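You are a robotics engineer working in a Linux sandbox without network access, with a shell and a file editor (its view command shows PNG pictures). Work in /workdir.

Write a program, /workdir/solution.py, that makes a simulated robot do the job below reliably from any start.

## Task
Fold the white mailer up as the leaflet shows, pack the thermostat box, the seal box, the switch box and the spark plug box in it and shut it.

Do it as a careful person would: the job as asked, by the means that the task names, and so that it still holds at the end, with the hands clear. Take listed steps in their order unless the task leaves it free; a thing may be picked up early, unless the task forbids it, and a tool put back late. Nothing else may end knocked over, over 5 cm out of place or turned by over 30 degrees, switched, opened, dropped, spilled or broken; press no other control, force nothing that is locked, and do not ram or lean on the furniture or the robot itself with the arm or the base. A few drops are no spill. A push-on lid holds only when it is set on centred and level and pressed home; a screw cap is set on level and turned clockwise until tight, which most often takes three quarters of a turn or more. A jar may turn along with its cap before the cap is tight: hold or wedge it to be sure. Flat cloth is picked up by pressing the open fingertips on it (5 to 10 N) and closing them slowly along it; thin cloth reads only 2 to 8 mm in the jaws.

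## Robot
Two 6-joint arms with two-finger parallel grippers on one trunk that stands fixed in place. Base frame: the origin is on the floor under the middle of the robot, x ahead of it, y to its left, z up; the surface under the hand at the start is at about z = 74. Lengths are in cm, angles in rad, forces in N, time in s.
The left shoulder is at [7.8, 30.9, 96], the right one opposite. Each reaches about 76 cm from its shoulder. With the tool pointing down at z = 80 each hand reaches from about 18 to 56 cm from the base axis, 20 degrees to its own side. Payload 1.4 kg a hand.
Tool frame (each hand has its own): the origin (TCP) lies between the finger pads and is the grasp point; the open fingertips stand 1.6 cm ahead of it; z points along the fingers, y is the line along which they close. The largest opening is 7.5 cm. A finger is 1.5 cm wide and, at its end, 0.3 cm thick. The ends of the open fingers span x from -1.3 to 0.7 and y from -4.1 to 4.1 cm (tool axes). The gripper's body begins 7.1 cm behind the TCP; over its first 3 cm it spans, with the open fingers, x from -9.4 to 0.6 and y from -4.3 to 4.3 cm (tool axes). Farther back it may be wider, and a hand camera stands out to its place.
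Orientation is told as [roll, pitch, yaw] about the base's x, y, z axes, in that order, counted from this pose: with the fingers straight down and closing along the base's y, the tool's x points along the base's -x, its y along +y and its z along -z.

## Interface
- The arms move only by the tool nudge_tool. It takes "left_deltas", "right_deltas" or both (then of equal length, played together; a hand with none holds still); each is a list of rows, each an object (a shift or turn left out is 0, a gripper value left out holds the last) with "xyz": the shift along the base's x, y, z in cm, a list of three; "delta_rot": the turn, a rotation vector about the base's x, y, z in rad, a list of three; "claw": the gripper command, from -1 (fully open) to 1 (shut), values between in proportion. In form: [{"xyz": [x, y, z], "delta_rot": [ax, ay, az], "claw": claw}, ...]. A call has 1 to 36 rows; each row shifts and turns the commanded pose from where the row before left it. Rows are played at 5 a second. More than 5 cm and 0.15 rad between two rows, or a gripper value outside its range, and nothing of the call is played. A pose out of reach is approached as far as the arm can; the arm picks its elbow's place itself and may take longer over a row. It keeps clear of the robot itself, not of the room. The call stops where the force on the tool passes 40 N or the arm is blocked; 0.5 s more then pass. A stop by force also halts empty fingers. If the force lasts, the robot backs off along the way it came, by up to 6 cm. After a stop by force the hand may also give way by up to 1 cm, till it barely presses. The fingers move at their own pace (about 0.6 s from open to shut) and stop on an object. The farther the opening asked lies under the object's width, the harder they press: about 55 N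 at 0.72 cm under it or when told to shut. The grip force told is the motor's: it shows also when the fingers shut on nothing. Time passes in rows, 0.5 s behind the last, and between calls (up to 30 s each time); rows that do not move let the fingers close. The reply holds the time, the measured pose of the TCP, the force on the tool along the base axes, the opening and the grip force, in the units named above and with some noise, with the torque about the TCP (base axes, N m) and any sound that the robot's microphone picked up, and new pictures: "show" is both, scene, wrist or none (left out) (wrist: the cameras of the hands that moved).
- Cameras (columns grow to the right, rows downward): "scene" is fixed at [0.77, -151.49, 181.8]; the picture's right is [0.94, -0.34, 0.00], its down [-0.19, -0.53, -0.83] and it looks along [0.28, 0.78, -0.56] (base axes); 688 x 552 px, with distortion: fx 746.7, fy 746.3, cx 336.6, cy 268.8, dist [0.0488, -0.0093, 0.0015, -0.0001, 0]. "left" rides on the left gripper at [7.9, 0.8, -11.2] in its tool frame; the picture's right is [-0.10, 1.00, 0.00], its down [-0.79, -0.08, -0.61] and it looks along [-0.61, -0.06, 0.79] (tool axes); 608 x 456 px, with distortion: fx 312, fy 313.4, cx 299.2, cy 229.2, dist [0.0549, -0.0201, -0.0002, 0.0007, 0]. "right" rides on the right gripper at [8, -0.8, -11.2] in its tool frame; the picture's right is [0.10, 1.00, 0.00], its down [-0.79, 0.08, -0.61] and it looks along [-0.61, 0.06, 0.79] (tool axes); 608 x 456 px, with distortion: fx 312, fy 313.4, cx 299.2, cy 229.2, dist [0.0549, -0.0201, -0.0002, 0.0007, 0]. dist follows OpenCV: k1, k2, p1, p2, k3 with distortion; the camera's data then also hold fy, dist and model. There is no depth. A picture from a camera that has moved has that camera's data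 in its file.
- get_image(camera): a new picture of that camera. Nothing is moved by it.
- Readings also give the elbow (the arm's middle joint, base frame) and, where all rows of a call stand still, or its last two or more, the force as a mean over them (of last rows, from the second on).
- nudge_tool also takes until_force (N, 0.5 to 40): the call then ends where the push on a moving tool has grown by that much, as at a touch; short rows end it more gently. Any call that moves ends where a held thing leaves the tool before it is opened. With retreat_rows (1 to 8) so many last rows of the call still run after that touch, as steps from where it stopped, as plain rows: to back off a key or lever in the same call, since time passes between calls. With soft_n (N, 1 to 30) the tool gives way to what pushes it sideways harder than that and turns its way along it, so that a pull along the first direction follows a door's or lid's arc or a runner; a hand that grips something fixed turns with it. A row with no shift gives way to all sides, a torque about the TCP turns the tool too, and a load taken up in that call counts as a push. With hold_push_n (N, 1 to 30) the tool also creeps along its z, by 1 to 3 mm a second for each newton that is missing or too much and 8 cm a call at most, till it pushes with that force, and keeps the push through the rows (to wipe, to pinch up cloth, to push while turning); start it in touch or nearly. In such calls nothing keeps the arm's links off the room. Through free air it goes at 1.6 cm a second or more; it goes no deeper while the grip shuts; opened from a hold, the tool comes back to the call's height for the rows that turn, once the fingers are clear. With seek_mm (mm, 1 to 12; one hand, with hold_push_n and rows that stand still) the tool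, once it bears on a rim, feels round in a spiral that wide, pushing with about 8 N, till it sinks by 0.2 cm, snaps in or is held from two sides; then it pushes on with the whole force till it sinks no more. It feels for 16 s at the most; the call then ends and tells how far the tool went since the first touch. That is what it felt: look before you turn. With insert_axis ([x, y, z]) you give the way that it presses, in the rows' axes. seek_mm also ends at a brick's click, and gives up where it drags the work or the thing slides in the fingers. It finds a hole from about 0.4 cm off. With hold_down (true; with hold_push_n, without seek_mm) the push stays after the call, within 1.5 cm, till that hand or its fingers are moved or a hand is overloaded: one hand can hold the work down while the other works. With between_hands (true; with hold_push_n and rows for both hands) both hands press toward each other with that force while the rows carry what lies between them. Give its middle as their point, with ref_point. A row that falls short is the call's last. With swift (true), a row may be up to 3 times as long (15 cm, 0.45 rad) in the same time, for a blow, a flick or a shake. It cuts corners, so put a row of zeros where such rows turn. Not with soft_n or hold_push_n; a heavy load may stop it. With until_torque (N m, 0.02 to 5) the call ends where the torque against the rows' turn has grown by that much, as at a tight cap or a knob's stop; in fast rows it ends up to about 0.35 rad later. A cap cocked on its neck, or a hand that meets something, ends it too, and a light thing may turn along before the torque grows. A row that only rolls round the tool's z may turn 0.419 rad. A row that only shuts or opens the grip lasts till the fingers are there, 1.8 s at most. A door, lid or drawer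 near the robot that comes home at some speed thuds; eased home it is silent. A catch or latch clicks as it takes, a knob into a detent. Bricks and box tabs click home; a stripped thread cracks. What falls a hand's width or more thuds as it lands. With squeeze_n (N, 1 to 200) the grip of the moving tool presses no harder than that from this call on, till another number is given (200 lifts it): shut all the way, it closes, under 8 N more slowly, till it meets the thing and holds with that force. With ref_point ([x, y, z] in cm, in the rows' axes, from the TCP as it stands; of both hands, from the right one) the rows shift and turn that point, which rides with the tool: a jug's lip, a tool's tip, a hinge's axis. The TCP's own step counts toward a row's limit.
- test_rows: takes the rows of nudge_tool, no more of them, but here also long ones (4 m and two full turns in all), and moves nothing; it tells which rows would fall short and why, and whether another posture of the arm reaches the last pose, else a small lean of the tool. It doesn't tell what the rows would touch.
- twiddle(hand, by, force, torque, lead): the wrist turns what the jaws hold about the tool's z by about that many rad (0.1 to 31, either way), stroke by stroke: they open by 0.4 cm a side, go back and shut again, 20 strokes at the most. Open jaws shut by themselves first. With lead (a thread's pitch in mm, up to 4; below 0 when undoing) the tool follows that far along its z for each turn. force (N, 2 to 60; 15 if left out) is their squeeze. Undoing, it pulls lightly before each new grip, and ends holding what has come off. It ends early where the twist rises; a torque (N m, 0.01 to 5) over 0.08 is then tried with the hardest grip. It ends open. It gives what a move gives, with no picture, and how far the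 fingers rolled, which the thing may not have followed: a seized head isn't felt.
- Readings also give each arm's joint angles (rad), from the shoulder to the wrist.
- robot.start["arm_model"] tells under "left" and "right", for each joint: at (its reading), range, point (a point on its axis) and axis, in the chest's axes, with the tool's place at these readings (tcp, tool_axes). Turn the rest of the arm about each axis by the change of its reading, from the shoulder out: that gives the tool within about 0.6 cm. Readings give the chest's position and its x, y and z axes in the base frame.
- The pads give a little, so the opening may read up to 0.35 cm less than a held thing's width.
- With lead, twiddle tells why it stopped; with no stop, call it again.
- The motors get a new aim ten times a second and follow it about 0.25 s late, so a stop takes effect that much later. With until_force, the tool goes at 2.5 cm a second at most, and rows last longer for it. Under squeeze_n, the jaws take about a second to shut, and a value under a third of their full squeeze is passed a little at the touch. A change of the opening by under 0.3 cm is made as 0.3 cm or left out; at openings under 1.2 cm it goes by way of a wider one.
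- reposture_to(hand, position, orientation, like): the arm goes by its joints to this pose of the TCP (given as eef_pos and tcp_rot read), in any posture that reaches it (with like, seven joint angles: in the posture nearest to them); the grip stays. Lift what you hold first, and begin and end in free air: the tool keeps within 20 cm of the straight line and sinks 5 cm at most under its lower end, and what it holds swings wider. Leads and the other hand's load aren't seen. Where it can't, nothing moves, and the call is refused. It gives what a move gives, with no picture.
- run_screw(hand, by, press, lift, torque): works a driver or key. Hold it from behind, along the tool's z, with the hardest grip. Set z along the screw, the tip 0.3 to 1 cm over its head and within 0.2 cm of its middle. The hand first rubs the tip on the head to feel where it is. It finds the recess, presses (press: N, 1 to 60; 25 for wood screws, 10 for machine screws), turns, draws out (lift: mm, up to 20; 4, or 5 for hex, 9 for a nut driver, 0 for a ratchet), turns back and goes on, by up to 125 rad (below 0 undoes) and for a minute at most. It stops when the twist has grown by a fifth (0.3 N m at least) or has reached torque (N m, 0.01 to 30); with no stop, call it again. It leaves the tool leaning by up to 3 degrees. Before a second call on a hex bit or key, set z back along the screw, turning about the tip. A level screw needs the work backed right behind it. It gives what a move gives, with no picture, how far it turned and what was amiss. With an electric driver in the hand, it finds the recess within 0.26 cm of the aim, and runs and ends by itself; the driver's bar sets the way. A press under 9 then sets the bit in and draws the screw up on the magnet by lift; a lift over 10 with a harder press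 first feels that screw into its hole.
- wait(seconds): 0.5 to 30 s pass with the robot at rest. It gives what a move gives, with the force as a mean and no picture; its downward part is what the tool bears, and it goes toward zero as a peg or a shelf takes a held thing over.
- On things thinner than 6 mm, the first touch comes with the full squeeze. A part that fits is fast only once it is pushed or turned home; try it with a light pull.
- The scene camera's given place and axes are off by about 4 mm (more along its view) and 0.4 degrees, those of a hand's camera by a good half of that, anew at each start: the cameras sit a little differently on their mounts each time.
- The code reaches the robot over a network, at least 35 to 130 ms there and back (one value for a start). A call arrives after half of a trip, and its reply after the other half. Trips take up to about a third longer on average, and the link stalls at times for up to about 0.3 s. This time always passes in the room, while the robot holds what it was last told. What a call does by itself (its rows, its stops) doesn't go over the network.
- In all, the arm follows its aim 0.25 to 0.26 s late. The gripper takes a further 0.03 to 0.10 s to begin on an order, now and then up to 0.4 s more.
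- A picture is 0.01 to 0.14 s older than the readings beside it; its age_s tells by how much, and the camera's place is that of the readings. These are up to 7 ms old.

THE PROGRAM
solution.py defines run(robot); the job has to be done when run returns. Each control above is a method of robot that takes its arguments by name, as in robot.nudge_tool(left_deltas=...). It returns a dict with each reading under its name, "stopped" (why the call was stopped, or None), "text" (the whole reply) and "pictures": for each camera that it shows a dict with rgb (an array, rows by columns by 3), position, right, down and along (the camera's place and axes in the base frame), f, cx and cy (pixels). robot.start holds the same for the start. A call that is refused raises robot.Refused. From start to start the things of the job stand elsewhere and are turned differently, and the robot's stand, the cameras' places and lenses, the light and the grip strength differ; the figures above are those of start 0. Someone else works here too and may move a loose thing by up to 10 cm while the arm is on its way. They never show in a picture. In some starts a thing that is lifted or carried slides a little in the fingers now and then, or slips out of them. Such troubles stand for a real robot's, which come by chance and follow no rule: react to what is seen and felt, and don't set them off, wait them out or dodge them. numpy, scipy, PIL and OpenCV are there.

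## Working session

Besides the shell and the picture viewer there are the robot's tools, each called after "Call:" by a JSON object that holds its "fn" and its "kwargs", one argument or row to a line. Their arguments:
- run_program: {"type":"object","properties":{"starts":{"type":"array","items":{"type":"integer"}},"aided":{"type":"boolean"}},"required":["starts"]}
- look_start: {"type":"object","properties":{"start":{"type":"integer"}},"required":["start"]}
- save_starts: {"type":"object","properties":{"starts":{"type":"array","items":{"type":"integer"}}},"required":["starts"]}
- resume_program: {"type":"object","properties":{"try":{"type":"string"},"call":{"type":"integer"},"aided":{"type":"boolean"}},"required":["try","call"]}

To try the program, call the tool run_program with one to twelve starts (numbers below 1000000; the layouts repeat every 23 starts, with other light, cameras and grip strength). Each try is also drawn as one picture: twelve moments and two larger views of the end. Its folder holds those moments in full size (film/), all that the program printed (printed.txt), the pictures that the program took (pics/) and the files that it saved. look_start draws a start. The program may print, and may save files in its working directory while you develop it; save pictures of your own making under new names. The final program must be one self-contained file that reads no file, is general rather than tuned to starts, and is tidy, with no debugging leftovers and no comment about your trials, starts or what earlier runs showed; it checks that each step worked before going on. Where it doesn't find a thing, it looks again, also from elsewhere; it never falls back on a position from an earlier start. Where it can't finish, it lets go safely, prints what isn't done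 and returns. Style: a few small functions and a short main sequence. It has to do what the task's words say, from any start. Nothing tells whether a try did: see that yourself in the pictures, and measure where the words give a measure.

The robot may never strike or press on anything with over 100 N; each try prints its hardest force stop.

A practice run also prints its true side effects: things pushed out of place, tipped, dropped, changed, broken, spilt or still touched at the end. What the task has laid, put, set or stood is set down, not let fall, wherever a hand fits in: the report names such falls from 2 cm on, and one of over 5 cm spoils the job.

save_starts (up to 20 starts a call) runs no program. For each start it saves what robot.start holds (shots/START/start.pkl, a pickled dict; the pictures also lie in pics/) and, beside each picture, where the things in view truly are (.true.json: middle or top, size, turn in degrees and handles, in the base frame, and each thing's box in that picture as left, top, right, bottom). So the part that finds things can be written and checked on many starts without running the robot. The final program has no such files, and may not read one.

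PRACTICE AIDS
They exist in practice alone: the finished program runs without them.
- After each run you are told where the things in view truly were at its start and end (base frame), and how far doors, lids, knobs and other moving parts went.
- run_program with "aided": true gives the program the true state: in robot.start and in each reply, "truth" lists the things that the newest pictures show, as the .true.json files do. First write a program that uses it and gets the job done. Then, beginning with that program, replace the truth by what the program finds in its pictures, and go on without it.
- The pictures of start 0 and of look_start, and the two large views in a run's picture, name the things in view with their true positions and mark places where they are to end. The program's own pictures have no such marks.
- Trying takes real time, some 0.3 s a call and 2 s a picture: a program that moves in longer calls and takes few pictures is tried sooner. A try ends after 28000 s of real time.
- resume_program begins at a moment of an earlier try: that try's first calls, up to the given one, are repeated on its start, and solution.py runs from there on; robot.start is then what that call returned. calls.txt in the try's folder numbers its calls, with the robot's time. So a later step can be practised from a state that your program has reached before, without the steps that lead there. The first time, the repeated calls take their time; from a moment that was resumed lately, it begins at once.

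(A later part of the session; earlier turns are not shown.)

Call:
{"fn": "run_program", "kwargs": {
  "starts": [1025,1027,1021,50,54,60],
  "aided": true
}}

```text
start 1025: the program ran to its end; ended at 611 s after 366 calls; force stops 0; side effects: none; picture: runs/076_start1025/film.png
truly, at the start (base frame, cm): white mailer middle [52.5, -5.0, 74.1], turned 65.0 degrees; thermostat box middle [40.0, 34.9, 75.3], turned 136.0 degrees; white mailer inside top [52.1, -4.8, 74.3], turned 65.0 degrees; seal box middle [53.4, 38.0, 74.9], turned -106.0 degrees; switch box middle [44.2, -42.3, 75.3], turned 80.0 degrees; spark plug box middle [34.1, -43.7, 75.1], turned 144.0 degrees; white mailer tuck flap middle [31.1, 4.7, 74.1], turned to -0.0 degrees (shut 90.0, open 0.0); white mailer left inner wall middle [45.0, -21.5, 74.1], turned to -0.0 degrees (shut 90.0, open 0.0); white mailer left back ear middle [40.8, -11.5, 74.1], turned to 0.0 degrees (shut 90.0, open 0.0); white mailer left wall top middle [46.3, -18.6, 74.1], turned to -0.0 degrees (shut 90.0, open 0.0); white mailer lid middle [38.0, 1.6, 74.1], turned to -0.0 degrees (shut 90.0, open 0.0); white mailer left lid wing middle [33.9, -7.3, 74.1], turned to 0.0 degrees (shut 90.0, open 0.0); white mailer left outer wall middle [47.6, -15.7, 74.1], turned to -0.0 degrees (shut 90.0, open 0.0); white mailer right lid wing middle [42.0, 10.5, 74.1], turned to 0.0 degrees (shut 90.0, open 0.0); white mailer back wall middle [45.1, -1.7, 74.1], turned to -0.0 degrees (shut 90.0, open 0.0); white mailer left front ear middle [55.2, -18.1, 74.1], turned to -0.0 degrees (shut 90.0, open 0.0)
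truly, at the end (base frame, cm): white mailer middle [42.0, 1.1, 74.1], turned -89.0 degrees; thermostat box middle [53.1, 48.8, 75.3], turned 112.0 degrees; white mailer inside top [42.4, 1.1, 74.3], turned -89.0 degrees; seal box middle [60.0, 21.4, 74.9], turned -165.0 degrees; switch box middle [44.2, -42.3, 75.3], turned 80.0 degrees; spark plug box middle [34.1, -43.7, 75.1], turned 144.0 degrees; white mailer left lid wing middle [46.9, 11.1, 85.0], turned to 0.7 degrees (shut 90.0, open 0.0); white mailer right lid wing middle [47.3, -8.6, 85.0], turned to 1.4 degrees (shut 90.0, open 0.0); white mailer left wall top middle [41.9, 9.7, 80.0], turned to 80.6 degrees (shut 90.0, open 0.0); white mailer right wall top middle [42.2, -7.4, 80.0], turned to 81.0 degrees (shut 90.0, open 0.0); white mailer tuck flap middle [46.2, 1.2, 92.3], turned to 21.7 degrees (shut 90.0, open 0.0); white mailer left outer wall middle [41.8, 10.0, 77.1], turned to 89.6 degrees (shut 90.0, open 0.0); white mailer left inner wall middle [41.9, 9.3, 77.2], turned to 98.6 degrees (shut 90.0, open 0.0); white mailer right outer wall middle [42.2, -7.7, 77.1], turned to 89.6 degrees (shut 90.0, open 0.0); white mailer right inner wall middle [42.2, -7.0, 77.2], turned to 98.2 degrees (shut 90.0, open 0.0); white mailer right back ear middle [45.1, -7.3, 76.9], turned to 89.4 degrees (shut 90.0, open 0.0)
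truly, parts that move: white mailer tuck flap turns from 90 (shut) to 0 (open) degrees: -0 at the start, -0 to 54.8 on the way, 21.7 at the end; white mailer left inner wall turns from 90 (shut) to 0 (open) degrees: -0 at the start, -0 to 110.3 on the way, 98.6 at the end; white mailer left back ear turns from 90 (shut) to 0 (open) degrees: 0 at the start, -45.7 to 150.3 on the way, 89.4 at the end; white mailer left wall top turns from 90 (shut) to 0 (open) degrees: -0 at the start, -0 to 98.1 on the way, 80.6 at the end; white mailer lid turns from 90 (shut) to 0 (open) degrees: -0 at the start, -11.2 to 1.7 on the way, 1 at the end; white mailer left lid wing turns from 90 (shut) to 0 (open) degrees: 0 at the start, -0.4 to 1.5 on the way, 0.7 at the end; white mailer left outer wall turns from 90 (shut) to 0 (open) degrees: -0 at the start, -0 to 90 on the way, 89.6 at the end; white mailer right lid wing turns from 90 (shut) to 0 (open) degrees: 0 at the start, 0 to 1.9 on the way, 1.4 at the end

start 1027: the program ran to its end; ended at 1061 s after 656 calls; force stops 0; side effects: none; picture: runs/076_start1027/film.png
truly, at the start (base frame, cm): white mailer middle [42.2, 12.2, 74.1], turned -156.0 degrees; thermostat box middle [40.5, 48.2, 75.3], turned -108.0 degrees; white mailer inside top [42.4, 11.8, 74.3], turned -156.0 degrees; seal box middle [38.9, 37.2, 74.9], turned -101.0 degrees; switch box middle [34.5, -24.8, 75.3], turned -8.0 degrees; spark plug box middle [31.8, -14.1, 75.1], turned 59.0 degrees; white mailer right inner wall middle [25.7, 4.8, 74.1], turned to -0.0 degrees (shut 90.0, open 0.0); white mailer right wall top middle [28.5, 6.1, 74.1], turned to -0.0 degrees (shut 90.0, open 0.0); white mailer right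 back ear middle [35.6, 0.6, 74.1], turned to 0.0 degrees (shut 90.0, open 0.0); white mailer right outer wall middle [31.5, 7.4, 74.1], turned to -0.0 degrees (shut 90.0, open 0.0); white mailer right lid wing middle [39.8, -6.4, 74.1], turned to 0.0 degrees (shut 90.0, open 0.0); white mailer right front ear middle [29.2, 15.0, 74.1], turned to -0.0 degrees (shut 90.0, open 0.0); white mailer front wall middle [39.0, 19.5, 74.1], turned to 0.0 degrees (shut 90.0, open 0.0); white mailer back wall middle [45.5, 4.8, 74.1], turned to -0.0 degrees (shut 90.0, open 0.0); white mailer lid middle [48.7, -2.4, 74.1], turned to -0.0 degrees (shut 90.0, open 0.0); white mailer left front ear middle [48.9, 23.8, 74.1], turned to -0.0 degrees (shut 90.0, open 0.0)
truly, at the end (base frame, cm): white mailer middle [40.9, -1.1, 74.1], turned -92.0 degrees; thermostat box middle [40.5, 48.2, 75.3], turned -108.0 degrees; white mailer inside top [41.3, -1.1, 74.3], turned -92.0 degrees; seal box middle [49.0, 41.5, 74.9], turned -164.0 degrees; switch box middle [52.9, -48.7, 75.3], turned -21.0 degrees; spark plug box middle [36.0, -48.1, 75.1], turned -31.0 degrees; white mailer left lid wing middle [46.5, 8.2, 85.0], turned to 36.2 degrees (shut 90.0, open 0.0); white mailer left wall top middle [41.2, 11.5, 78.9], turned to 39.1 degrees (shut 90.0, open 0.0); white mailer right lid wing middle [47.2, -11.1, 84.9], turned to 0.1 degrees (shut 90.0, open 0.0); white mailer left inner wall middle [41.2, 8.9, 80.2], turned to 71.6 degrees (shut 90.0, open 0.0); white mailer right front ear middle [35.1, -11.6, 76.9], turned to -0.5 degrees (shut 90.0, open 0.0); white mailer left front ear middle [37.9, 7.5, 77.1], turned to 89.4 degrees (shut 90.0, open 0.0); white mailer right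 inner wall middle [40.4, -19.2, 74.2], turned to -0.0 degrees (shut 90.0, open 0.0); white mailer left outer wall middle [41.2, 9.6, 76.4], turned to 49.8 degrees (shut 90.0, open 0.0); white mailer tuck flap middle [47.7, -1.3, 92.3], turned to 17.3 degrees (shut 90.0, open 0.0); white mailer right wall top middle [40.5, -16.0, 74.2], turned to -0.0 degrees (shut 90.0, open 0.0)
truly, parts that move: white mailer right inner wall turns from 90 (shut) to 0 (open) degrees: -0 at the start, -0 to -0 on the way, -0 at the end; white mailer right wall top turns from 90 (shut) to 0 (open) degrees: -0 at the start, -0 to -0 on the way, -0 at the end; white mailer right back ear turns from 90 (shut) to 0 (open) degrees: 0 at the start, -52.7 to 0.1 on the way, -25.6 at the end; white mailer right outer wall turns from 90 (shut) to 0 (open) degrees: -0 at the start, -0 to 2.9 on the way, 0.5 at the end; white mailer right lid wing turns from 90 (shut) to 0 (open) degrees: 0 at the start, 0 to 0.2 on the way, 0.1 at the end; white mailer right front ear turns from 90 (shut) to 0 (open) degrees: -0 at the start, -14.2 to -0 on the way, -0.5 at the end; white mailer front wall turns from 90 (shut) to 0 (open) degrees: 0 at the start, 0 to 141.6 on the way, 83.5 at the end; white mailer back wall turns from 90 (shut) to 0 (open) degrees: -0 at the start, -0 to 153.3 on the way, 82.6 at the end
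Stopped: it did not come out right. Not done: fold the first side, turn to the other side, fold the second side, pack the thermostat box, pack the switch box, pack the seal box, pack the spark plug box, fold the left wing, fold the right wing, fold the tuck flap, shut the lid

start 1021: the program ran to its end; ended at 677 s after 415 calls; force stops 0; side effects: none; picture: runs/076_start1021/film.png
truly, at the start (base frame, cm): white mailer middle [39.4, -4.5, 74.1], turned -91.0 degrees; thermostat box middle [35.1, 28.5, 75.3], turned 165.0 degrees; white mailer inside top [39.8, -4.5, 74.3], turned -91.0 degrees; seal box middle [52.8, 32.2, 74.9], turned -61.0 degrees; switch box middle [40.7, -30.8, 75.3], turned 60.0 degrees; spark plug box middle [45.7, -41.7, 75.1], turned 151.0 degrees; white mailer right inner wall middle [39.0, -22.6, 74.1], turned to -0.0 degrees (shut 90.0, open 0.0); white mailer right wall top middle [39.1, -19.4, 74.1], turned to -0.0 degrees (shut 90.0, open 0.0); white mailer right outer wall middle [39.2, -16.2, 74.1], turned to -0.0 degrees (shut 90.0, open 0.0); white mailer right front ear middle [31.3, -15.0, 74.1], turned to -0.0 degrees (shut 90.0, open 0.0); white mailer right back ear middle [47.1, -15.4, 74.1], turned to 0.0 degrees (shut 90.0, open 0.0); white mailer left front ear middle [31.8, 6.5, 74.1], turned to -0.0 degrees (shut 90.0, open 0.0); white mailer front wall middle [31.4, -4.3, 74.1], turned to 0.0 degrees (shut 90.0, open 0.0); white mailer left outer wall middle [39.7, 7.3, 74.1], turned to -0.0 degrees (shut 90.0, open 0.0); white mailer left wall top middle [39.8, 10.5, 74.1], turned to -0.0 degrees (shut 90.0, open 0.0); white mailer right lid wing middle [55.2, -14.7, 74.1],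 turned to 0.0 degrees (shut 90.0, open 0.0)
truly, at the end (base frame, cm): white mailer middle [41.0, -0.8, 74.1], turned -92.0 degrees; thermostat box middle [37.9, 47.1, 75.3], turned -152.0 degrees; white mailer inside top [41.4, -0.8, 74.3], turned -92.0 degrees; seal box middle [47.4, 43.0, 74.9], turned 17.0 degrees; switch box middle [55.1, -35.5, 75.3], turned -6.0 degrees; spark plug box middle [59.3, -25.5, 75.1], turned -175.0 degrees; white mailer right lid wing middle [45.8, -10.7, 85.0], turned to -1.1 degrees (shut 90.0, open 0.0); white mailer left lid wing middle [46.4, 8.9, 85.0], turned to 0.6 degrees (shut 90.0, open 0.0); white mailer right wall top middle [40.7, -9.3, 80.0], turned to 80.7 degrees (shut 90.0, open 0.0); white mailer tuck flap middle [45.4, -0.9, 92.4], turned to 15.7 degrees (shut 90.0, open 0.0); white mailer left wall top middle [41.3, 7.7, 80.0], turned to 82.7 degrees (shut 90.0, open 0.0); white mailer right outer wall middle [40.7, -9.6, 77.1], turned to 89.6 degrees (shut 90.0, open 0.0); white mailer right inner wall middle [40.7, -8.9, 77.2], turned to 98.5 degrees (shut 90.0, open 0.0); white mailer left outer wall middle [41.3, 8.1, 77.1], turned to 89.6 degrees (shut 90.0, open 0.0); white mailer left inner wall middle [41.3, 7.4, 77.2], turned to 96.5 degrees (shut 90.0, open 0.0); white mailer lid middle [46.1, -0.9, 84.9], turned to -0.6 degrees (shut 90.0, open 0.0)
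truly, parts that move: white mailer right inner wall turns from 90 (shut) to 0 (open) degrees: -0 at the start, -0 to 111.2 on the way, 98.5 at the end; white mailer right wall top turns from 90 (shut) to 0 (open) degrees: -0 at the start, -0 to 98.1 on the way, 80.7 at the end; white mailer right outer wall turns from 90 (shut) to 0 (open) degrees: -0 at the start, -0 to 90.4 on the way, 89.6 at the end; white mailer right front ear turns from 90 (shut) to 0 (open) degrees: -0 at the start, -15.7 to 157.5 on the way, 89.5 at the end; white mailer right back ear turns from 90 (shut) to 0 (open) degrees: 0 at the start, -62 to 157.6 on the way, 89.5 at the end; white mailer left front ear turns from 90 (shut) to 0 (open) degrees: -0 at the start, -15.7 to 158.2 on the way, 89.4 at the end; white mailer front wall turns from 90 (shut) to 0 (open) degrees: 0 at the start, 0 to 142.1 on the way, 90.3 at the end; white mailer left outer wall turns from 90 (shut) to 0 (open) degrees: -0 at the start, -1.1 to 90.4 on the way, 89.6 at the end

start 50: the program ran to its end; ended at 1077 s after 672 calls; force stops 0; side effects: none; picture: runs/076_start50/film.png
truly, at the start (base frame, cm): white mailer middle [46.0, -11.7, 74.1], turned -146.0 degrees; thermostat box middle [40.1, 29.8, 75.3], turned 40.0 degrees; white mailer inside top [46.2, -12.0, 74.3], turned -146.0 degrees; seal box middle [36.1, 10.7, 74.9], turned -91.0 degrees; switch box middle [37.8, -31.7, 75.3], turned 127.0 degrees; spark plug box middle [30.8, -39.3, 75.1], turned -169.0 degrees; white mailer front wall middle [41.5, -5.0, 74.1], turned to 0.0 degrees (shut 90.0, open 0.0); white mailer right inner wall middle [31.0, -21.9, 74.1], turned to -0.0 degrees (shut 90.0,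 open 0.0); white mailer right wall top middle [33.6, -20.1, 74.1], turned to -0.0 degrees (shut 90.0, open 0.0); white mailer right front ear middle [32.7, -11.2, 74.1], turned to -0.0 degrees (shut 90.0, open 0.0); white mailer left front ear middle [50.4, 0.9, 74.1], turned to -0.0 degrees (shut 90.0, open 0.0); white mailer right outer wall middle [36.3, -18.3, 74.1], turned to -0.0 degrees (shut 90.0, open 0.0); white mailer right back ear middle [41.6, -24.2, 74.1], turned to 0.0 degrees (shut 90.0, open 0.0); white mailer left outer wall middle [55.7, -5.1, 74.1], turned to -0.0 degrees (shut 90.0, open 0.0); white mailer back wall middle [50.5, -18.3, 74.1], turned to -0.0 degrees (shut 90.0, open 0.0); white mailer left wall top middle [58.4, -3.2, 74.1], turned to -0.0 degrees (shut 90.0, open 0.0)
truly, at the end (base frame, cm): white mailer middle [41.4, -0.1, 74.1], turned -90.0 degrees; thermostat box middle [48.3, 44.4, 75.3], turned 20.0 degrees; white mailer inside top [41.8, -0.1, 74.3], turned -90.0 degrees; seal box middle [38.8, 46.5, 74.9], turned 28.0 degrees; switch box middle [59.9, -23.3, 75.3], turned -174.0 degrees; spark plug box middle [37.7, -47.7, 75.1], turned 150.0 degrees; white mailer left lid wing middle [47.4, 9.7, 84.9], turned to 1.3 degrees (shut 90.0, open 0.0); white mailer left inner wall middle [41.5, 10.0, 80.5], turned to 72.9 degrees (shut 90.0, open 0.0); white mailer left wall top middle [41.5, 12.5, 79.0], turned to 30.8 degrees (shut 90.0, open 0.0); white mailer right lid wing middle [47.3, -9.9, 84.9], turned to 0.1 degrees (shut 90.0, open 0.0); white mailer right front ear middle [35.9, -10.8, 76.9], turned to -0.4 degrees (shut 90.0, open 0.0); white mailer left front ear middle [38.2, 8.5, 77.1], turned to 86.6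 degrees (shut 90.0, open 0.0); white mailer tuck flap middle [47.6, -0.1, 92.4], turned to 13.8 degrees (shut 90.0, open 0.0); white mailer left outer wall middle [41.5, 10.6, 76.4], turned to 50.8 degrees (shut 90.0, open 0.0); white mailer right inner wall middle [41.3, -18.2, 74.2], turned to 0.3 degrees (shut 90.0, open 0.0); white mailer right wall top middle [41.3, -15.1, 74.2], turned to 0.4 degrees (shut 90.0, open 0.0)
truly, parts that move: white mailer front wall turns from 90 (shut) to 0 (open) degrees: 0 at the start, -0.2 to 141.7 on the way, 83.5 at the end; white mailer right inner wall turns from 90 (shut) to 0 (open) degrees: -0 at the start, -0 to 0.3 on the way, 0.3 at the end; white mailer right wall top turns from 90 (shut) to 0 (open) degrees: -0 at the start, -0 to 0.5 on the way, 0.4 at the end; white mailer right front ear turns from 90 (shut) to 0 (open) degrees: -0 at the start, -14.4 to -0 on the way, -0.4 at the end; white mailer left front ear turns from 90 (shut) to 0 (open) degrees: -0 at the start, -14.4 to 151.9 on the way, 86.6 at the end; white mailer right outer wall turns from 90 (shut) to 0 (open) degrees: -0 at the start, -0 to 2.9 on the way, 0.3 at the end; white mailer right back ear turns from 90 (shut) to 0 (open) degrees: 0 at the start, -66.9 to 0.1 on the way, -30.3 at the end; white mailer left outer wall turns from 90 (shut) to 0 (open) degrees: -0 at the start, -0.1 to 91.3 on the way, 50.8 at the end
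Stopped: it did not come out right. Not done: fold the first side, turn to the other side, fold the second side, pack the thermostat box, pack the switch box, pack the seal box, pack the spark plug box, fold the left wing, fold the right wing, fold the tuck flap, shut the lid

start 54: the program ran to its end; ended at 721 s after 422 calls; force stops 1, the hardest at 40 N; side effects: none; picture: runs/076_start54/film.png
truly, at the start (base frame, cm): white mailer middle [46.6, 3.6, 74.1], turned -61.0 degrees; thermostat box middle [49.7, 43.4, 75.3], turned 147.0 degrees; white mailer inside top [46.9, 3.8, 74.3], turned -61.0 degrees; seal box middle [47.3, 24.9, 74.9], turned -7.0 degrees; switch box middle [41.9, -16.4, 75.3], turned 167.0 degrees; spark plug box middle [41.0, -27.4, 75.1], turned 172.0 degrees; white mailer front wall middle [39.6, -0.3, 74.1], turned to 0.0 degrees (shut 90.0, open 0.0); white mailer right front ear middle [44.9, -9.7, 74.1], turned to -0.0 degrees (shut 90.0, open 0.0); white mailer left inner wall middle [37.8, 19.4, 74.1], turned to -0.0 degrees (shut 90.0, open 0.0); white mailer left front ear middle [34.4, 9.1, 74.1], turned to -0.0 degrees (shut 90.0, open 0.0); white mailer left wall top middle [39.3, 16.7, 74.1], turned to -0.0 degrees (shut 90.0, open 0.0); white mailer left outer wall middle [40.9, 13.8, 74.1], turned to -0.0 degrees (shut 90.0, open 0.0); white mailer right outer wall middle [52.3, -6.7, 74.1], turned to -0.0 degrees (shut 90.0, open 0.0); white mailer right wall top middle [53.8, -9.5, 74.1], turned to -0.0 degrees (shut 90.0, open 0.0); white mailer right inner wall middle [55.4, -12.3, 74.1], turned to -0.0 degrees (shut 90.0, open 0.0); white mailer left back ear middle [48.3,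 16.8, 74.1], turned to 0.0 degrees (shut 90.0, open 0.0)
truly, at the end (base frame, cm): white mailer middle [41.6, 0.4, 74.1], turned -90.0 degrees; thermostat box middle [59.8, 22.9, 75.3], turned 148.0 degrees; white mailer inside top [42.0, 0.4, 74.3], turned -90.0 degrees; seal box middle [54.4, 47.0, 74.9], turned 20.0 degrees; switch box middle [38.2, -47.4, 75.3], turned 151.0 degrees; spark plug box middle [48.1, -43.8, 75.1], turned 162.0 degrees; white mailer left lid wing middle [46.7, 10.2, 85.0], turned to 1.8 degrees (shut 90.0, open 0.0); white mailer right lid wing middle [46.7, -9.4, 85.0], turned to 0.8 degrees (shut 90.0, open 0.0); white mailer left wall top middle [41.6, 8.9, 80.0], turned to 81.8 degrees (shut 90.0, open 0.0); white mailer right wall top middle [41.6, -8.1, 80.0], turned to 85.7 degrees (shut 90.0, open 0.0); white mailer tuck flap middle [46.3, 0.4, 92.4], turned to 14.3 degrees (shut 90.0, open 0.0); white mailer left outer wall middle [41.6, 9.3, 77.1], turned to 89.6 degrees (shut 90.0, open 0.0); white mailer right outer wall middle [41.6, -8.4, 77.1], turned to 89.5 degrees (shut 90.0, open 0.0); white mailer left inner wall middle [41.6, 8.6, 77.2], turned to 97.4 degrees (shut 90.0, open 0.0); white mailer right inner wall middle [41.6, -7.7, 77.2], turned to 93.6 degrees (shut 90.0, open 0.0); white mailer lid middle [46.7, 0.4, 84.9], turned to -1.8 degrees (shut 90.0, open 0.0)
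truly, parts that move: white mailer front wall turns from 90 (shut) to 0 (open) degrees: 0 at the start, 0 to 142.3 on the way, 89.8 at the end; white mailer right front ear turns from 90 (shut) to 0 (open) degrees: -0 at the start, -16.5 to 159.3 on the way, 89.4 at the end; white mailer left inner wall turns from 90 (shut) to 0 (open) degrees: -0 at the start, -0 to 110.9 on the way, 97.4 at the end; white mailer left front ear turns from 90 (shut) to 0 (open) degrees: -0 at the start, -16.5 to 160 on the way, 89.4 at the end; white mailer left wall top turns from 90 (shut) to 0 (open) degrees: -0 at the start, -0 to 98.1 on the way, 81.8 at the end; white mailer left outer wall turns from 90 (shut) to 0 (open) degrees: -0 at the start, -0 to 90.4 on the way, 89.6 at the end; white mailer right outer wall turns from 90 (shut) to 0 (open) degrees: -0 at the start, -0 to 90.4 on the way, 89.5 at the end; white mailer right wall top turns from 90 (shut) to 0 (open) degrees: -0 at the start, -0 to 98 on the way, 85.7 at the end

start 60: the program ran to its end; ended at 1194 s after 729 calls; force stops 0; side effects: none; picture: runs/076_start60/film.png
truly, at the start (base frame, cm): white mailer middle [49.8, 8.1, 74.1], turned 179.0 degrees; thermostat box middle [64.9, 26.3, 75.3], turned -122.0 degrees; white mailer inside top [49.8, 7.7, 74.3], turned 179.0 degrees; seal box middle [46.7, 40.5, 74.9], turned 47.0 degrees; switch box middle [53.3, -39.1, 75.3], turned -143.0 degrees; spark plug box middle [57.4, -27.2, 75.1], turned -175.0 degrees; white mailer right front ear middle [39.2, 16.3, 74.1], turned to -0.0 degrees (shut 90.0, open 0.0); white mailer right wall top middle [34.8, 8.5, 74.1], turned to -0.0 degrees (shut 90.0, open 0.0);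 white mailer right outer wall middle [38.0, 8.4, 74.1], turned to -0.0 degrees (shut 90.0, open 0.0); white mailer right inner wall middle [31.6, 8.6, 74.1], turned to -0.0 degrees (shut 90.0, open 0.0); white mailer front wall middle [50.0, 16.1, 74.1], turned to 0.0 degrees (shut 90.0, open 0.0); white mailer right back ear middle [38.8, 0.5, 74.1], turned to 0.0 degrees (shut 90.0, open 0.0); white mailer back wall middle [49.6, 0.0, 74.1], turned to -0.0 degrees (shut 90.0, open 0.0); white mailer right lid wing middle [39.6, -7.6, 74.1], turned to 0.0 degrees (shut 90.0, open 0.0); white mailer left front ear middle [60.7, 15.8, 74.1], turned to -0.0 degrees (shut 90.0, open 0.0); white mailer left outer wall middle [61.5, 7.8, 74.1], turned to -0.0 degrees (shut 90.0, open 0.0)
truly, at the end (base frame, cm): white mailer middle [40.8, -1.6, 74.1], turned -93.0 degrees; thermostat box middle [64.9, 26.3, 75.3], turned -122.0 degrees; white mailer inside top [41.2, -1.6, 74.3], turned -93.0 degrees; seal box middle [46.7, 40.5, 74.9], turned 47.0 degrees; switch box middle [53.3, -39.1, 75.3], turned -143.0 degrees; spark plug box middle [57.4, -27.2, 75.1], turned -175.0 degrees; white mailer right lid wing middle [45.6, -11.7, 85.0], turned to 1.5 degrees (shut 90.0, open 0.0); white mailer left lid wing middle [46.7, 7.9, 85.0], turned to 0.6 degrees (shut 90.0, open 0.0); white mailer tuck flap middle [46.1, -1.9, 92.4], turned to 13.7 degrees (shut 90.0, open 0.0); white mailer left wall top middle [41.2, 6.9, 80.0], turned to 81.0 degrees (shut 90.0, open 0.0); white mailer right front ear middle [37.4, -9.8, 76.9], turned to 93.5 degrees (shut 90.0, open 0.0); white mailer right inner wall middle [39.8, -19.7, 74.2], turned to -0.0 degrees (shut 90.0, open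 0.0); white mailer right wall top middle [40.0, -16.5, 74.2], turned to -0.0 degrees (shut 90.0, open 0.0); white mailer left outer wall middle [41.3, 7.3, 77.1], turned to 89.6 degrees (shut 90.0, open 0.0); white mailer right back ear middle [43.2, -10.0, 76.9], turned to 94.3 degrees (shut 90.0, open 0.0); white mailer right outer wall middle [40.2, -13.3, 74.2], turned to 0.0 degrees (shut 90.0, open 0.0)
truly, parts that move: white mailer right front ear turns from 90 (shut) to 0 (open) degrees: -0 at the start, -17.5 to 163 on the way, 93.5 at the end; white mailer right wall top turns from 90 (shut) to 0 (open) degrees: -0 at the start, -0 to -0 on the way, -0 at the end; white mailer right outer wall turns from 90 (shut) to 0 (open) degrees: -0 at the start, -0.2 to 3.5 on the way, 0 at the end; white mailer right inner wall turns from 90 (shut) to 0 (open) degrees: -0 at the start, -0 to -0 on the way, -0 at the end; white mailer front wall turns from 90 (shut) to 0 (open) degrees: 0 at the start, 0 to 142.7 on the way, 89.9 at the end; white mailer right back ear turns from 90 (shut) to 0 (open) degrees: 0 at the start, -68.2 to 158 on the way, 94.3 at the end; white mailer back wall turns from 90 (shut) to 0 (open) degrees: -0 at the start, -0 to 158 on the way, 90.3 at the end; white mailer right lid wing turns from 90 (shut) to 0 (open) degrees: 0 at the start, -0.7 to 12.3 on the way, 1.5 at the end
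Stopped: an ear does not stay in. Not done: fold the second side, pack the thermostat box, pack the switch box, pack the seal box, pack the spark plug box, fold the left wing, fold the right wing, fold the tuck flap, shut the lid
```

```bash
cd /workdir && N=22 W=170 ./S 076
```

```text
== runs/076_start1021 413 t677 peels 3 drags 0
## 6 fold the second side (call 349)
STOPPED
== runs/076_start1025 364 t611 peels 5 drags 0
## 6 fold the second side (call 300)
STOPPED
== runs/076_start1027 656 t1061 peels 3 drags 0
## 4 fold the first side (call 207)
  JUDGE +outer 7 -> 10 true 0.7
NOT OK fold the first side
NOT OK fold the first side
NOT OK fold the first side
NOT OK fold the first side
NOT OK fold the first side
NOT OK fold the first side
STUCK  it did not come out right
END
== runs/076_start50 672 t1077 peels 3 drags 0
## 4 fold the first side (call 233)
NOT OK fold the first side
NOT OK fold the first side
NOT OK fold the first side
NOT OK fold the first side
NOT OK fold the first side
NOT OK fold the first side
STUCK  it did not come out right
END
== runs/076_start54 420 t720 peels 3 drags 0
## 1 make room (call 33)
123 t201 position:1044>make_room:1008>park:991>set_down:937>travel:336  >>['stopped in row 1 (left hand): the held thing left the tool; the commanded pose is now the meas
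STUCK position:1044>make_room:1008>park:991>set_down:937>travel:336>stopped_row:437 stopped in row 1 (left hand): the held thing left the tool; the commanded pose is now 
## 4 fold the first side (call 260)
310 t532 fold_side:1387>roll:1347 Rt=71 Ri=110 >>['stopped in row 3 (left hand): the force on the tool passed its limit at 40 N (the readings are from after the stop); th
STUCK fold_side:1387>roll:1347>stopped_row:437 stopped in row 3 (left hand): the force on the tool passed its limit at 40 N (the readings are from after the stop); the co
## 6 fold the second side (call 362)
STOPPED
== runs/076_start60 729 t1194 peels 2 drags 0
## 6 fold the second side (call 220)
  JUDGE +front ear 87 -> -10 true 93.4
  JUDGE +front ear 87 -> -10 true 152.6
  JUDGE +front ear 87 -> -10 true 154.0
  JUDGE +front ear 87 -> -10 true 152.7
STUCK fold_side:1378>fold_ears:1299 an ear does not stay in
  JUDGE +front ear 87 -> -10 true 93.5
  JUDGE +front ear 87 -> -10 true 151.5
  JUDGE +front ear 87 -> -10 true 150.6
  JUDGE +front ear 87 -> -10 true 153.1
STUCK fold_side:1378>fold_ears:1299 an ear does not stay in
  JUDGE +front ear 87 -> -10 true 93.5
  JUDGE +front ear 87 -> -10 true 150.3
  JUDGE +front ear 87 -> -10 true 151.0
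  JUDGE +front ear 87 -> -10 true 150.2
STUCK fold_side:1378>fold_ears:1299 an ear does not stay in
  JUDGE +front ear 87 -> -10 true 93.5
  JUDGE +front ear 87 -> -10 true 149.4
  JUDGE +front ear 87 -> -10 true 150.9
  JUDGE +front ear 87 -> -10 true 148.9
STUCK fold_side:1378>fold_ears:1299 an ear does not stay in
  JUDGE +front ear 87 -> -10 true 93.5
```

```bash
cd /workdir && for s in 1027 50; do echo "== $s"; awk '/^## 4/{p=1} p' runs/076_start$s/log.txt | sed -E 's/fold_side:[0-9]+>//; s/ cpu [0-9.]+//' | grep -E 'raise_side|roll|seat|catch|NOT OK|JUDGE|look' | cut -c1-190 | head -42; done
```

```text
== 1027
253 t432 raise_side:1322>approach:855>travel:336 L(25.8 -1.1 6.8)e(0.0 -0.1 -0.4)F(-2 -4 2)o0.00 |  
254   see l raise_side:1322>approach:856>check_place:846 0.85 ok err(-0.71 1.33 1.5) sd 0.17 +front ear 86/90 +back ear 87/42 +wing 1/28
255 t434 raise_side:1325 R(-6.9 -4.7 3.6)e(-0.2 0.2 -0.6)F(-0 -3 1)o0.26 | M(41.2 -1.4 -91 z0.5 t3) B=90 
256 t437 raise_side:1326 L(19.4 -1.0 0.6)e(0.0 -0.0 -0.3)F(2 2 -2)o0.00 |  
257 t439 raise_side:1327 L(19.3 -1.2 2.4)e(-0.1 -0.2 -0.3)F(1 1 -3)o0.00 R(-6.2 -5.3 2.9)e(0.2 -0.0 -0.1)F(0 2 13)o0.26 | M(41.1 -0.7 -92 z0.2 t0) 
258 t442 raise_side:1328 L(10.0 -0.8 8.6)e(-0.7 -0.4 0.5)F(-1 3 -2)o4.18 |  
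259 t445 raise_side:1329 L(9.6 -2.4 3.9)e(1.3 -1.6 -1.5)F(3 -3 1)o3.28 |  
260 t447 roll:1346 L(9.7 -1.7 1.7)e(2.2 -0.7 0.5)F(11 -6 13)o3.21 |  
261 t448 roll:1347 L(8.6 -1.0 1.4)e(0.1 0.0 0.2)F(-2 2 -0)o0.73 |  
262 t449 roll:1349>grip:454 L(8.3 -1.1 1.4)e(-0.0 -0.1 0.1)F(-2 1 -1)o0.00 |  
270 t462 look:835>scan:874>travel:336 L(21.2 -8.0 26.1)e(-0.2 -0.1 0.1)F(-0 -0 -2)o0.00 R(-25.6 -10.7 26.2)e(-0.0 0.0 0.2)F(0 -1 -2)o0.00 |  
271   see l look:836 0.67 ok err(-0.58 1.48 2.0) sd 0.21 front 91/84 +front ear 86/90 +back ear 87/42 +outer 10/1 +top 67/0 +inner 82/0 +wing 2/28
272   see r look:836 0.66 ok err(-0.60 1.10 2.1) sd 0.16 front 91/84 +front ear 86/90 +back ear 86/42 +outer 7/1 +top 61/0 +inner 77/0 +wing 9/28
  JUDGE +outer 7 -> 10 true 0.7
271   see l look:836 0.83 ok err(-0.56 1.08 2.0) sd 0.14 front 91/84 +front ear 86/90 +back ear 86/42 +outer 5/1 +wing 19/28
272   see r look:836 0.83 ok err(-0.58 1.04 1.9) sd 0.14 front 91/84 +back ear 85/42 +wing 21/28
NOT OK fold the first side
314 t539 raise_side:1322>approach:855>travel:336 L(26.0 -0.9 7.0)e(0.1 0.1 -0.2)F(3 4 -2)o0.00 |  
315   see l raise_side:1322>approach:856>check_place:846 0.91 ok err(-0.47 1.28 1.4) sd 0.18 +back ear 89/61 +wing 29/46
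316 t541 raise_side:1325 R(-4.5 -4.9 4.2)e(-0.3 0.3 -0.3)F(-0 -1 -2)o0.26 | M(41.3 -1.8 -92 z1.0 t5) 
317 t543 raise_side:1326 L(19.2 -0.9 0.7)e(-0.2 0.1 -0.2)F(3 3 -3)o0.00 |  
318 t545 raise_side:1327 L(19.4 -1.0 2.4)e(-0.0 0.0 -0.3)F(3 2 -3)o0.00 R(-4.3 -5.5 3.0)e(-0.3 0.0 -0.1)F(-3 -0 21)o0.26 | M(41.2 -1.7 -93 z0.2 t0) B=88 Lo=10 Lt=6 Li=6 
319 t548 raise_side:1328 L(10.4 -0.6 8.7)e(-0.4 -0.1 0.6)F(1 3 -1)o4.22 | B=72 Lo=86 Lbe=88 
320 t551 raise_side:1329 L(7.9 -1.0 5.6)e(-0.4 -0.2 0.2)F(0 -4 7)o3.28 | B=76 Lt=76 Li=25 
321 t553 roll:1346 L(7.0 -0.3 2.1)e(-0.5 0.7 0.8)F(3 -2 3)o3.28 | Lt=63 Li=90 Lw=42 
322 t554 roll:1347 L(8.1 -0.2 1.9)e(-0.3 0.8 0.7)F(-2 1 2)o1.03 | Lo=90 Li=116 
323 t555 roll:1349>grip:454 L(7.9 -0.1 2.0)e(-0.3 0.9 0.8)F(-2 3 1)o0.88 | Lt=60 Li=120 
325 t558 seat:1357>grip:454 L(7.7 -0.1 2.0)e(-0.6 0.9 0.8)F(-3 2 -2)o1.50 | Lt=53 
326 t559 seat:1358 L(7.9 -0.5 2.7)e(-0.6 0.5 -0.1)F(-2 1 -4)o1.50 | M(41.2 -1.6 -92 z0.3 t2) 
327 t561 seat:1359>grip:454 L(8.1 -0.5 2.7)e(-0.4 0.5 -0.1)F(-1 2 0)o0.99 | Lt=56 
328 t562 seat:1360>wait:457 |  
329 t564 seat:1361 L(8.1 -0.8 2.2)e(-0.4 0.2 -0.0)F(-3 2 14)o0.88 |  
330 t565 seat:1362 L(8.0 -0.5 2.5)e(-0.5 0.5 0.7)F(1 -2 5)o0.88 | M(41.1 -1.5 -93 z0.2 t0) B=79 Lt=60 
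331 t566 seat:1357>grip:454 L(8.0 -0.4 2.5)e(-0.6 0.6 0.7)F(-0 -0 2)o1.47 | Lt=56 Li=116 
332 t567 seat:1358 L(8.0 -0.6 3.0)e(-0.5 0.4 0.2)F(-1 1 -3)o1.47 |  
333 t569 seat:1359>grip:454 L(8.2 -0.6 3.1)e(-0.3 0.4 0.3)F(-0 0 0)o0.90 | Lt=59 Li=120 
334 t570 seat:1360>wait:457 |  
335 t572 seat:1361 L(8.4 -1.9 0.3)e(-0.1 -0.9 -1.9)F(-3 4 9)o0.99 |  
336 t573 seat:1362 L(8.3 -1.3 0.7)e(-0.1 -0.3 -1.1)F(-2 2 -0)o0.97 |  
337 t574 seat:1357>grip:454 L(8.3 -1.4 0.8)e(-0.2 -0.3 -1.0)F(-0 1 -2)o1.45 |  
338 t575 seat:1358 L(8.3 -1.0 2.6)e(-0.2 0.0 -0.2)F(-1 -1 -3)o1.47 | Li=116 
339 t577 seat:1359>grip:454 L(8.4 -1.0 2.6)e(-0.0 0.0 -0.2)F(-2 1 -0)o0.92 | Li=120 
== 50
275 t462 raise_side:1322>approach:855>travel:336 L(25.8 -0.8 7.1)e(-0.0 0.2 -0.1)F(-1 -4 1)o0.00 |  
276   see l raise_side:1322>approach:856>check_place:846 0.87 ok err(-1.25 0.64 0.9) sd 0.17 lid 0/-5 +back ear 87/29
277 t464 raise_side:1325 R(-4.8 -4.6 4.5)e(0.2 0.5 0.1)F(-1 -3 -0)o0.27 | M(42.3 0.0 -92 z1.3 t6) 
278 t466 raise_side:1326 L(19.2 -1.1 0.7)e(-0.3 -0.1 -0.2)F(1 2 -2)o0.00 |  
279 t468 raise_side:1327 L(19.1 -1.2 2.3)e(-0.3 -0.2 -0.3)F(2 3 -3)o0.00 R(-4.8 -5.7 2.9)e(-0.1 -0.2 -0.3)F(0 0 19)o0.27 | M(41.8 0.0 -92 z0.2 t0) Lo=10 B=78 Lt=8 Li=7 
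280 t471 raise_side:1328 L(10.2 -0.7 8.7)e(-0.6 -0.2 0.5)F(0 3 -0)o4.24 | M(41.8 0.0 -92 z0.4 t3) F=92 Lo=88 Lbe=88 
281 t474 raise_side:1329 L(8.0 -0.9 5.7)e(-0.3 -0.2 0.4)F(3 -3 7)o3.35 | M(41.8 0.0 -92 z0.2 t0) Lo=84 Lt=76 Li=25 
282 t477 roll:1346 L(7.1 -0.6 1.9)e(-0.4 0.4 0.6)F(3 -1 2)o3.43 | Lo=88 Lt=65 Li=87 
283 t478 roll:1347 L(8.3 -0.3 1.9)e(-0.1 0.7 0.6)F(-1 2 1)o1.03 | Li=113 
284 t479 roll:1349>grip:454 L(8.2 -0.5 1.8)e(-0.0 0.7 0.6)F(-2 3 2)o0.84 | Lfe=90 Lt=62 Li=118 
286 t482 seat:1357>grip:454 L(8.0 -0.5 1.8)e(-0.3 0.6 0.6)F(-2 2 -1)o1.32 | Lt=58 
287 t484 seat:1358 L(8.2 -0.8 2.6)e(-0.3 0.2 -0.2)F(-1 0 -4)o1.35 | M(41.8 0.0 -92 z0.3 t2) 
288 t485 seat:1359>grip:454 L(8.2 -0.8 2.7)e(-0.2 0.2 -0.1)F(-0 1 -0)o0.95 |  
289 t486 seat:1360>wait:457 |  
290 t488 seat:1361 L(8.2 -1.2 2.1)e(-0.3 -0.2 -0.1)F(-2 -2 17)o0.86 | M(41.7 0.0 -92 z0.2 t0) 
291 t488 seat:1362 L(8.1 -0.9 2.4)e(-0.3 0.1 0.6)F(-1 -1 7)o0.86 |  
292 t490 seat:1357>grip:454 L(8.0 -0.7 2.1)e(-0.5 0.3 0.4)F(-0 0 3)o1.46 |  
293 t491 seat:1358 L(8.0 -0.9 2.7)e(-0.5 0.1 -0.1)F(-0 1 -3)o1.46 | Li=114 
294 t492 seat:1359>grip:454 L(8.3 -0.9 2.7)e(-0.3 0.1 -0.1)F(-1 2 0)o0.89 | Li=120 
295 t494 seat:1360>wait:457 |  
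296 t496 seat:1361 L(8.4 -2.2 0.3)e(-0.1 -1.2 -1.9)F(-4 5 9)o0.95 | Lt=63 
297 t497 seat:1362 L(8.4 -1.6 0.7)e(-0.1 -0.6 -1.1)F(-1 1 -2)o0.92 |  
298 t498 seat:1357>grip:454 L(8.3 -1.7 0.7)e(-0.1 -0.6 -1.1)F(-1 1 -1)o1.54 | Li=116 
299 t499 seat:1358 L(8.1 -1.0 2.7)e(-0.4 -0.0 -0.1)F(0 -0 -0)o1.54 | Lt=58 
300 t500 seat:1359>grip:454 L(8.3 -1.1 2.7)e(-0.2 -0.0 -0.1)F(-0 1 -0)o0.84 | Li=119 
301 t501 seat:1360>wait:457 |  
302 t503 seat:1361 L(8.6 -2.0 1.6)e(0.1 -1.0 -0.6)F(-2 -2 24)o0.84 |  
303 t504 seat:1362 L(8.4 -1.0 2.5)e(-0.0 -0.0 0.7)F(0 -5 12)o0.84 |  
304 t505 seat:1357>grip:454 L(8.1 -0.9 1.9)e(-0.2 0.2 0.1)F(-1 -1 2)o1.46 | Li=113 
305 t506 seat:1358 L(8.1 -0.8 2.7)e(-0.4 0.2 -0.1)F(-0 -1 -4)o1.46 |  
306 t508 seat:1359>grip:454 L(8.3 -0.8 2.7)e(-0.2 0.2 -0.0)F(-2 1 0)o0.89 | Lt=62 Li=118 
307 t509 seat:1360>wait:457 |  
308 t511 seat:1361 L(8.3 -2.1 0.4)e(-0.2 -1.1 -1.8)F(-2 3 8)o0.97 |  
309 t512 seat:1362 L(8.5 -1.6 0.6)e(-0.0 -0.6 -1.2)F(-2 0 -1)o0.95 |  
310 t513 seat:1357>grip:454 L(8.5 -1.7 0.6)e(0.0 -0.6 -1.2)F(-1 2 -2)o1.54 | Li=114 
311 t515 seat:1358 L(8.1 -1.0 2.7)e(-0.4 0.0 -0.1)F(0 0 -3)o1.16 |  
312 t516 seat:1359>grip:454 L(8.4 -0.9 2.8)e(-0.2 0.1 -0.0)F(-0 1 -5)o0.86 | Li=117 
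313 t517 seat:1360>wait:457 |  
314 t519 seat:1361 L(8.5 -2.0 1.5)e(0.0 -1.0 -0.7)F(-1 0 25)o0.86 |  
315 t520 seat:1362 L(8.4 -0.9 2.6)e(-0.1 0.1 0.8)F(2 -4 11)o0.89 |  
316 t521 seat:1357>grip:454 L(8.2 -0.8 2.0)e(-0.3 0.3 0.2)F(1 -1 2)o1.49 | Li=111 
317 t522 seat:1358 L(8.2 -0.7 2.4)e(-0.3 0.3 -0.4)F(1 1 -3)o1.49 |  
```

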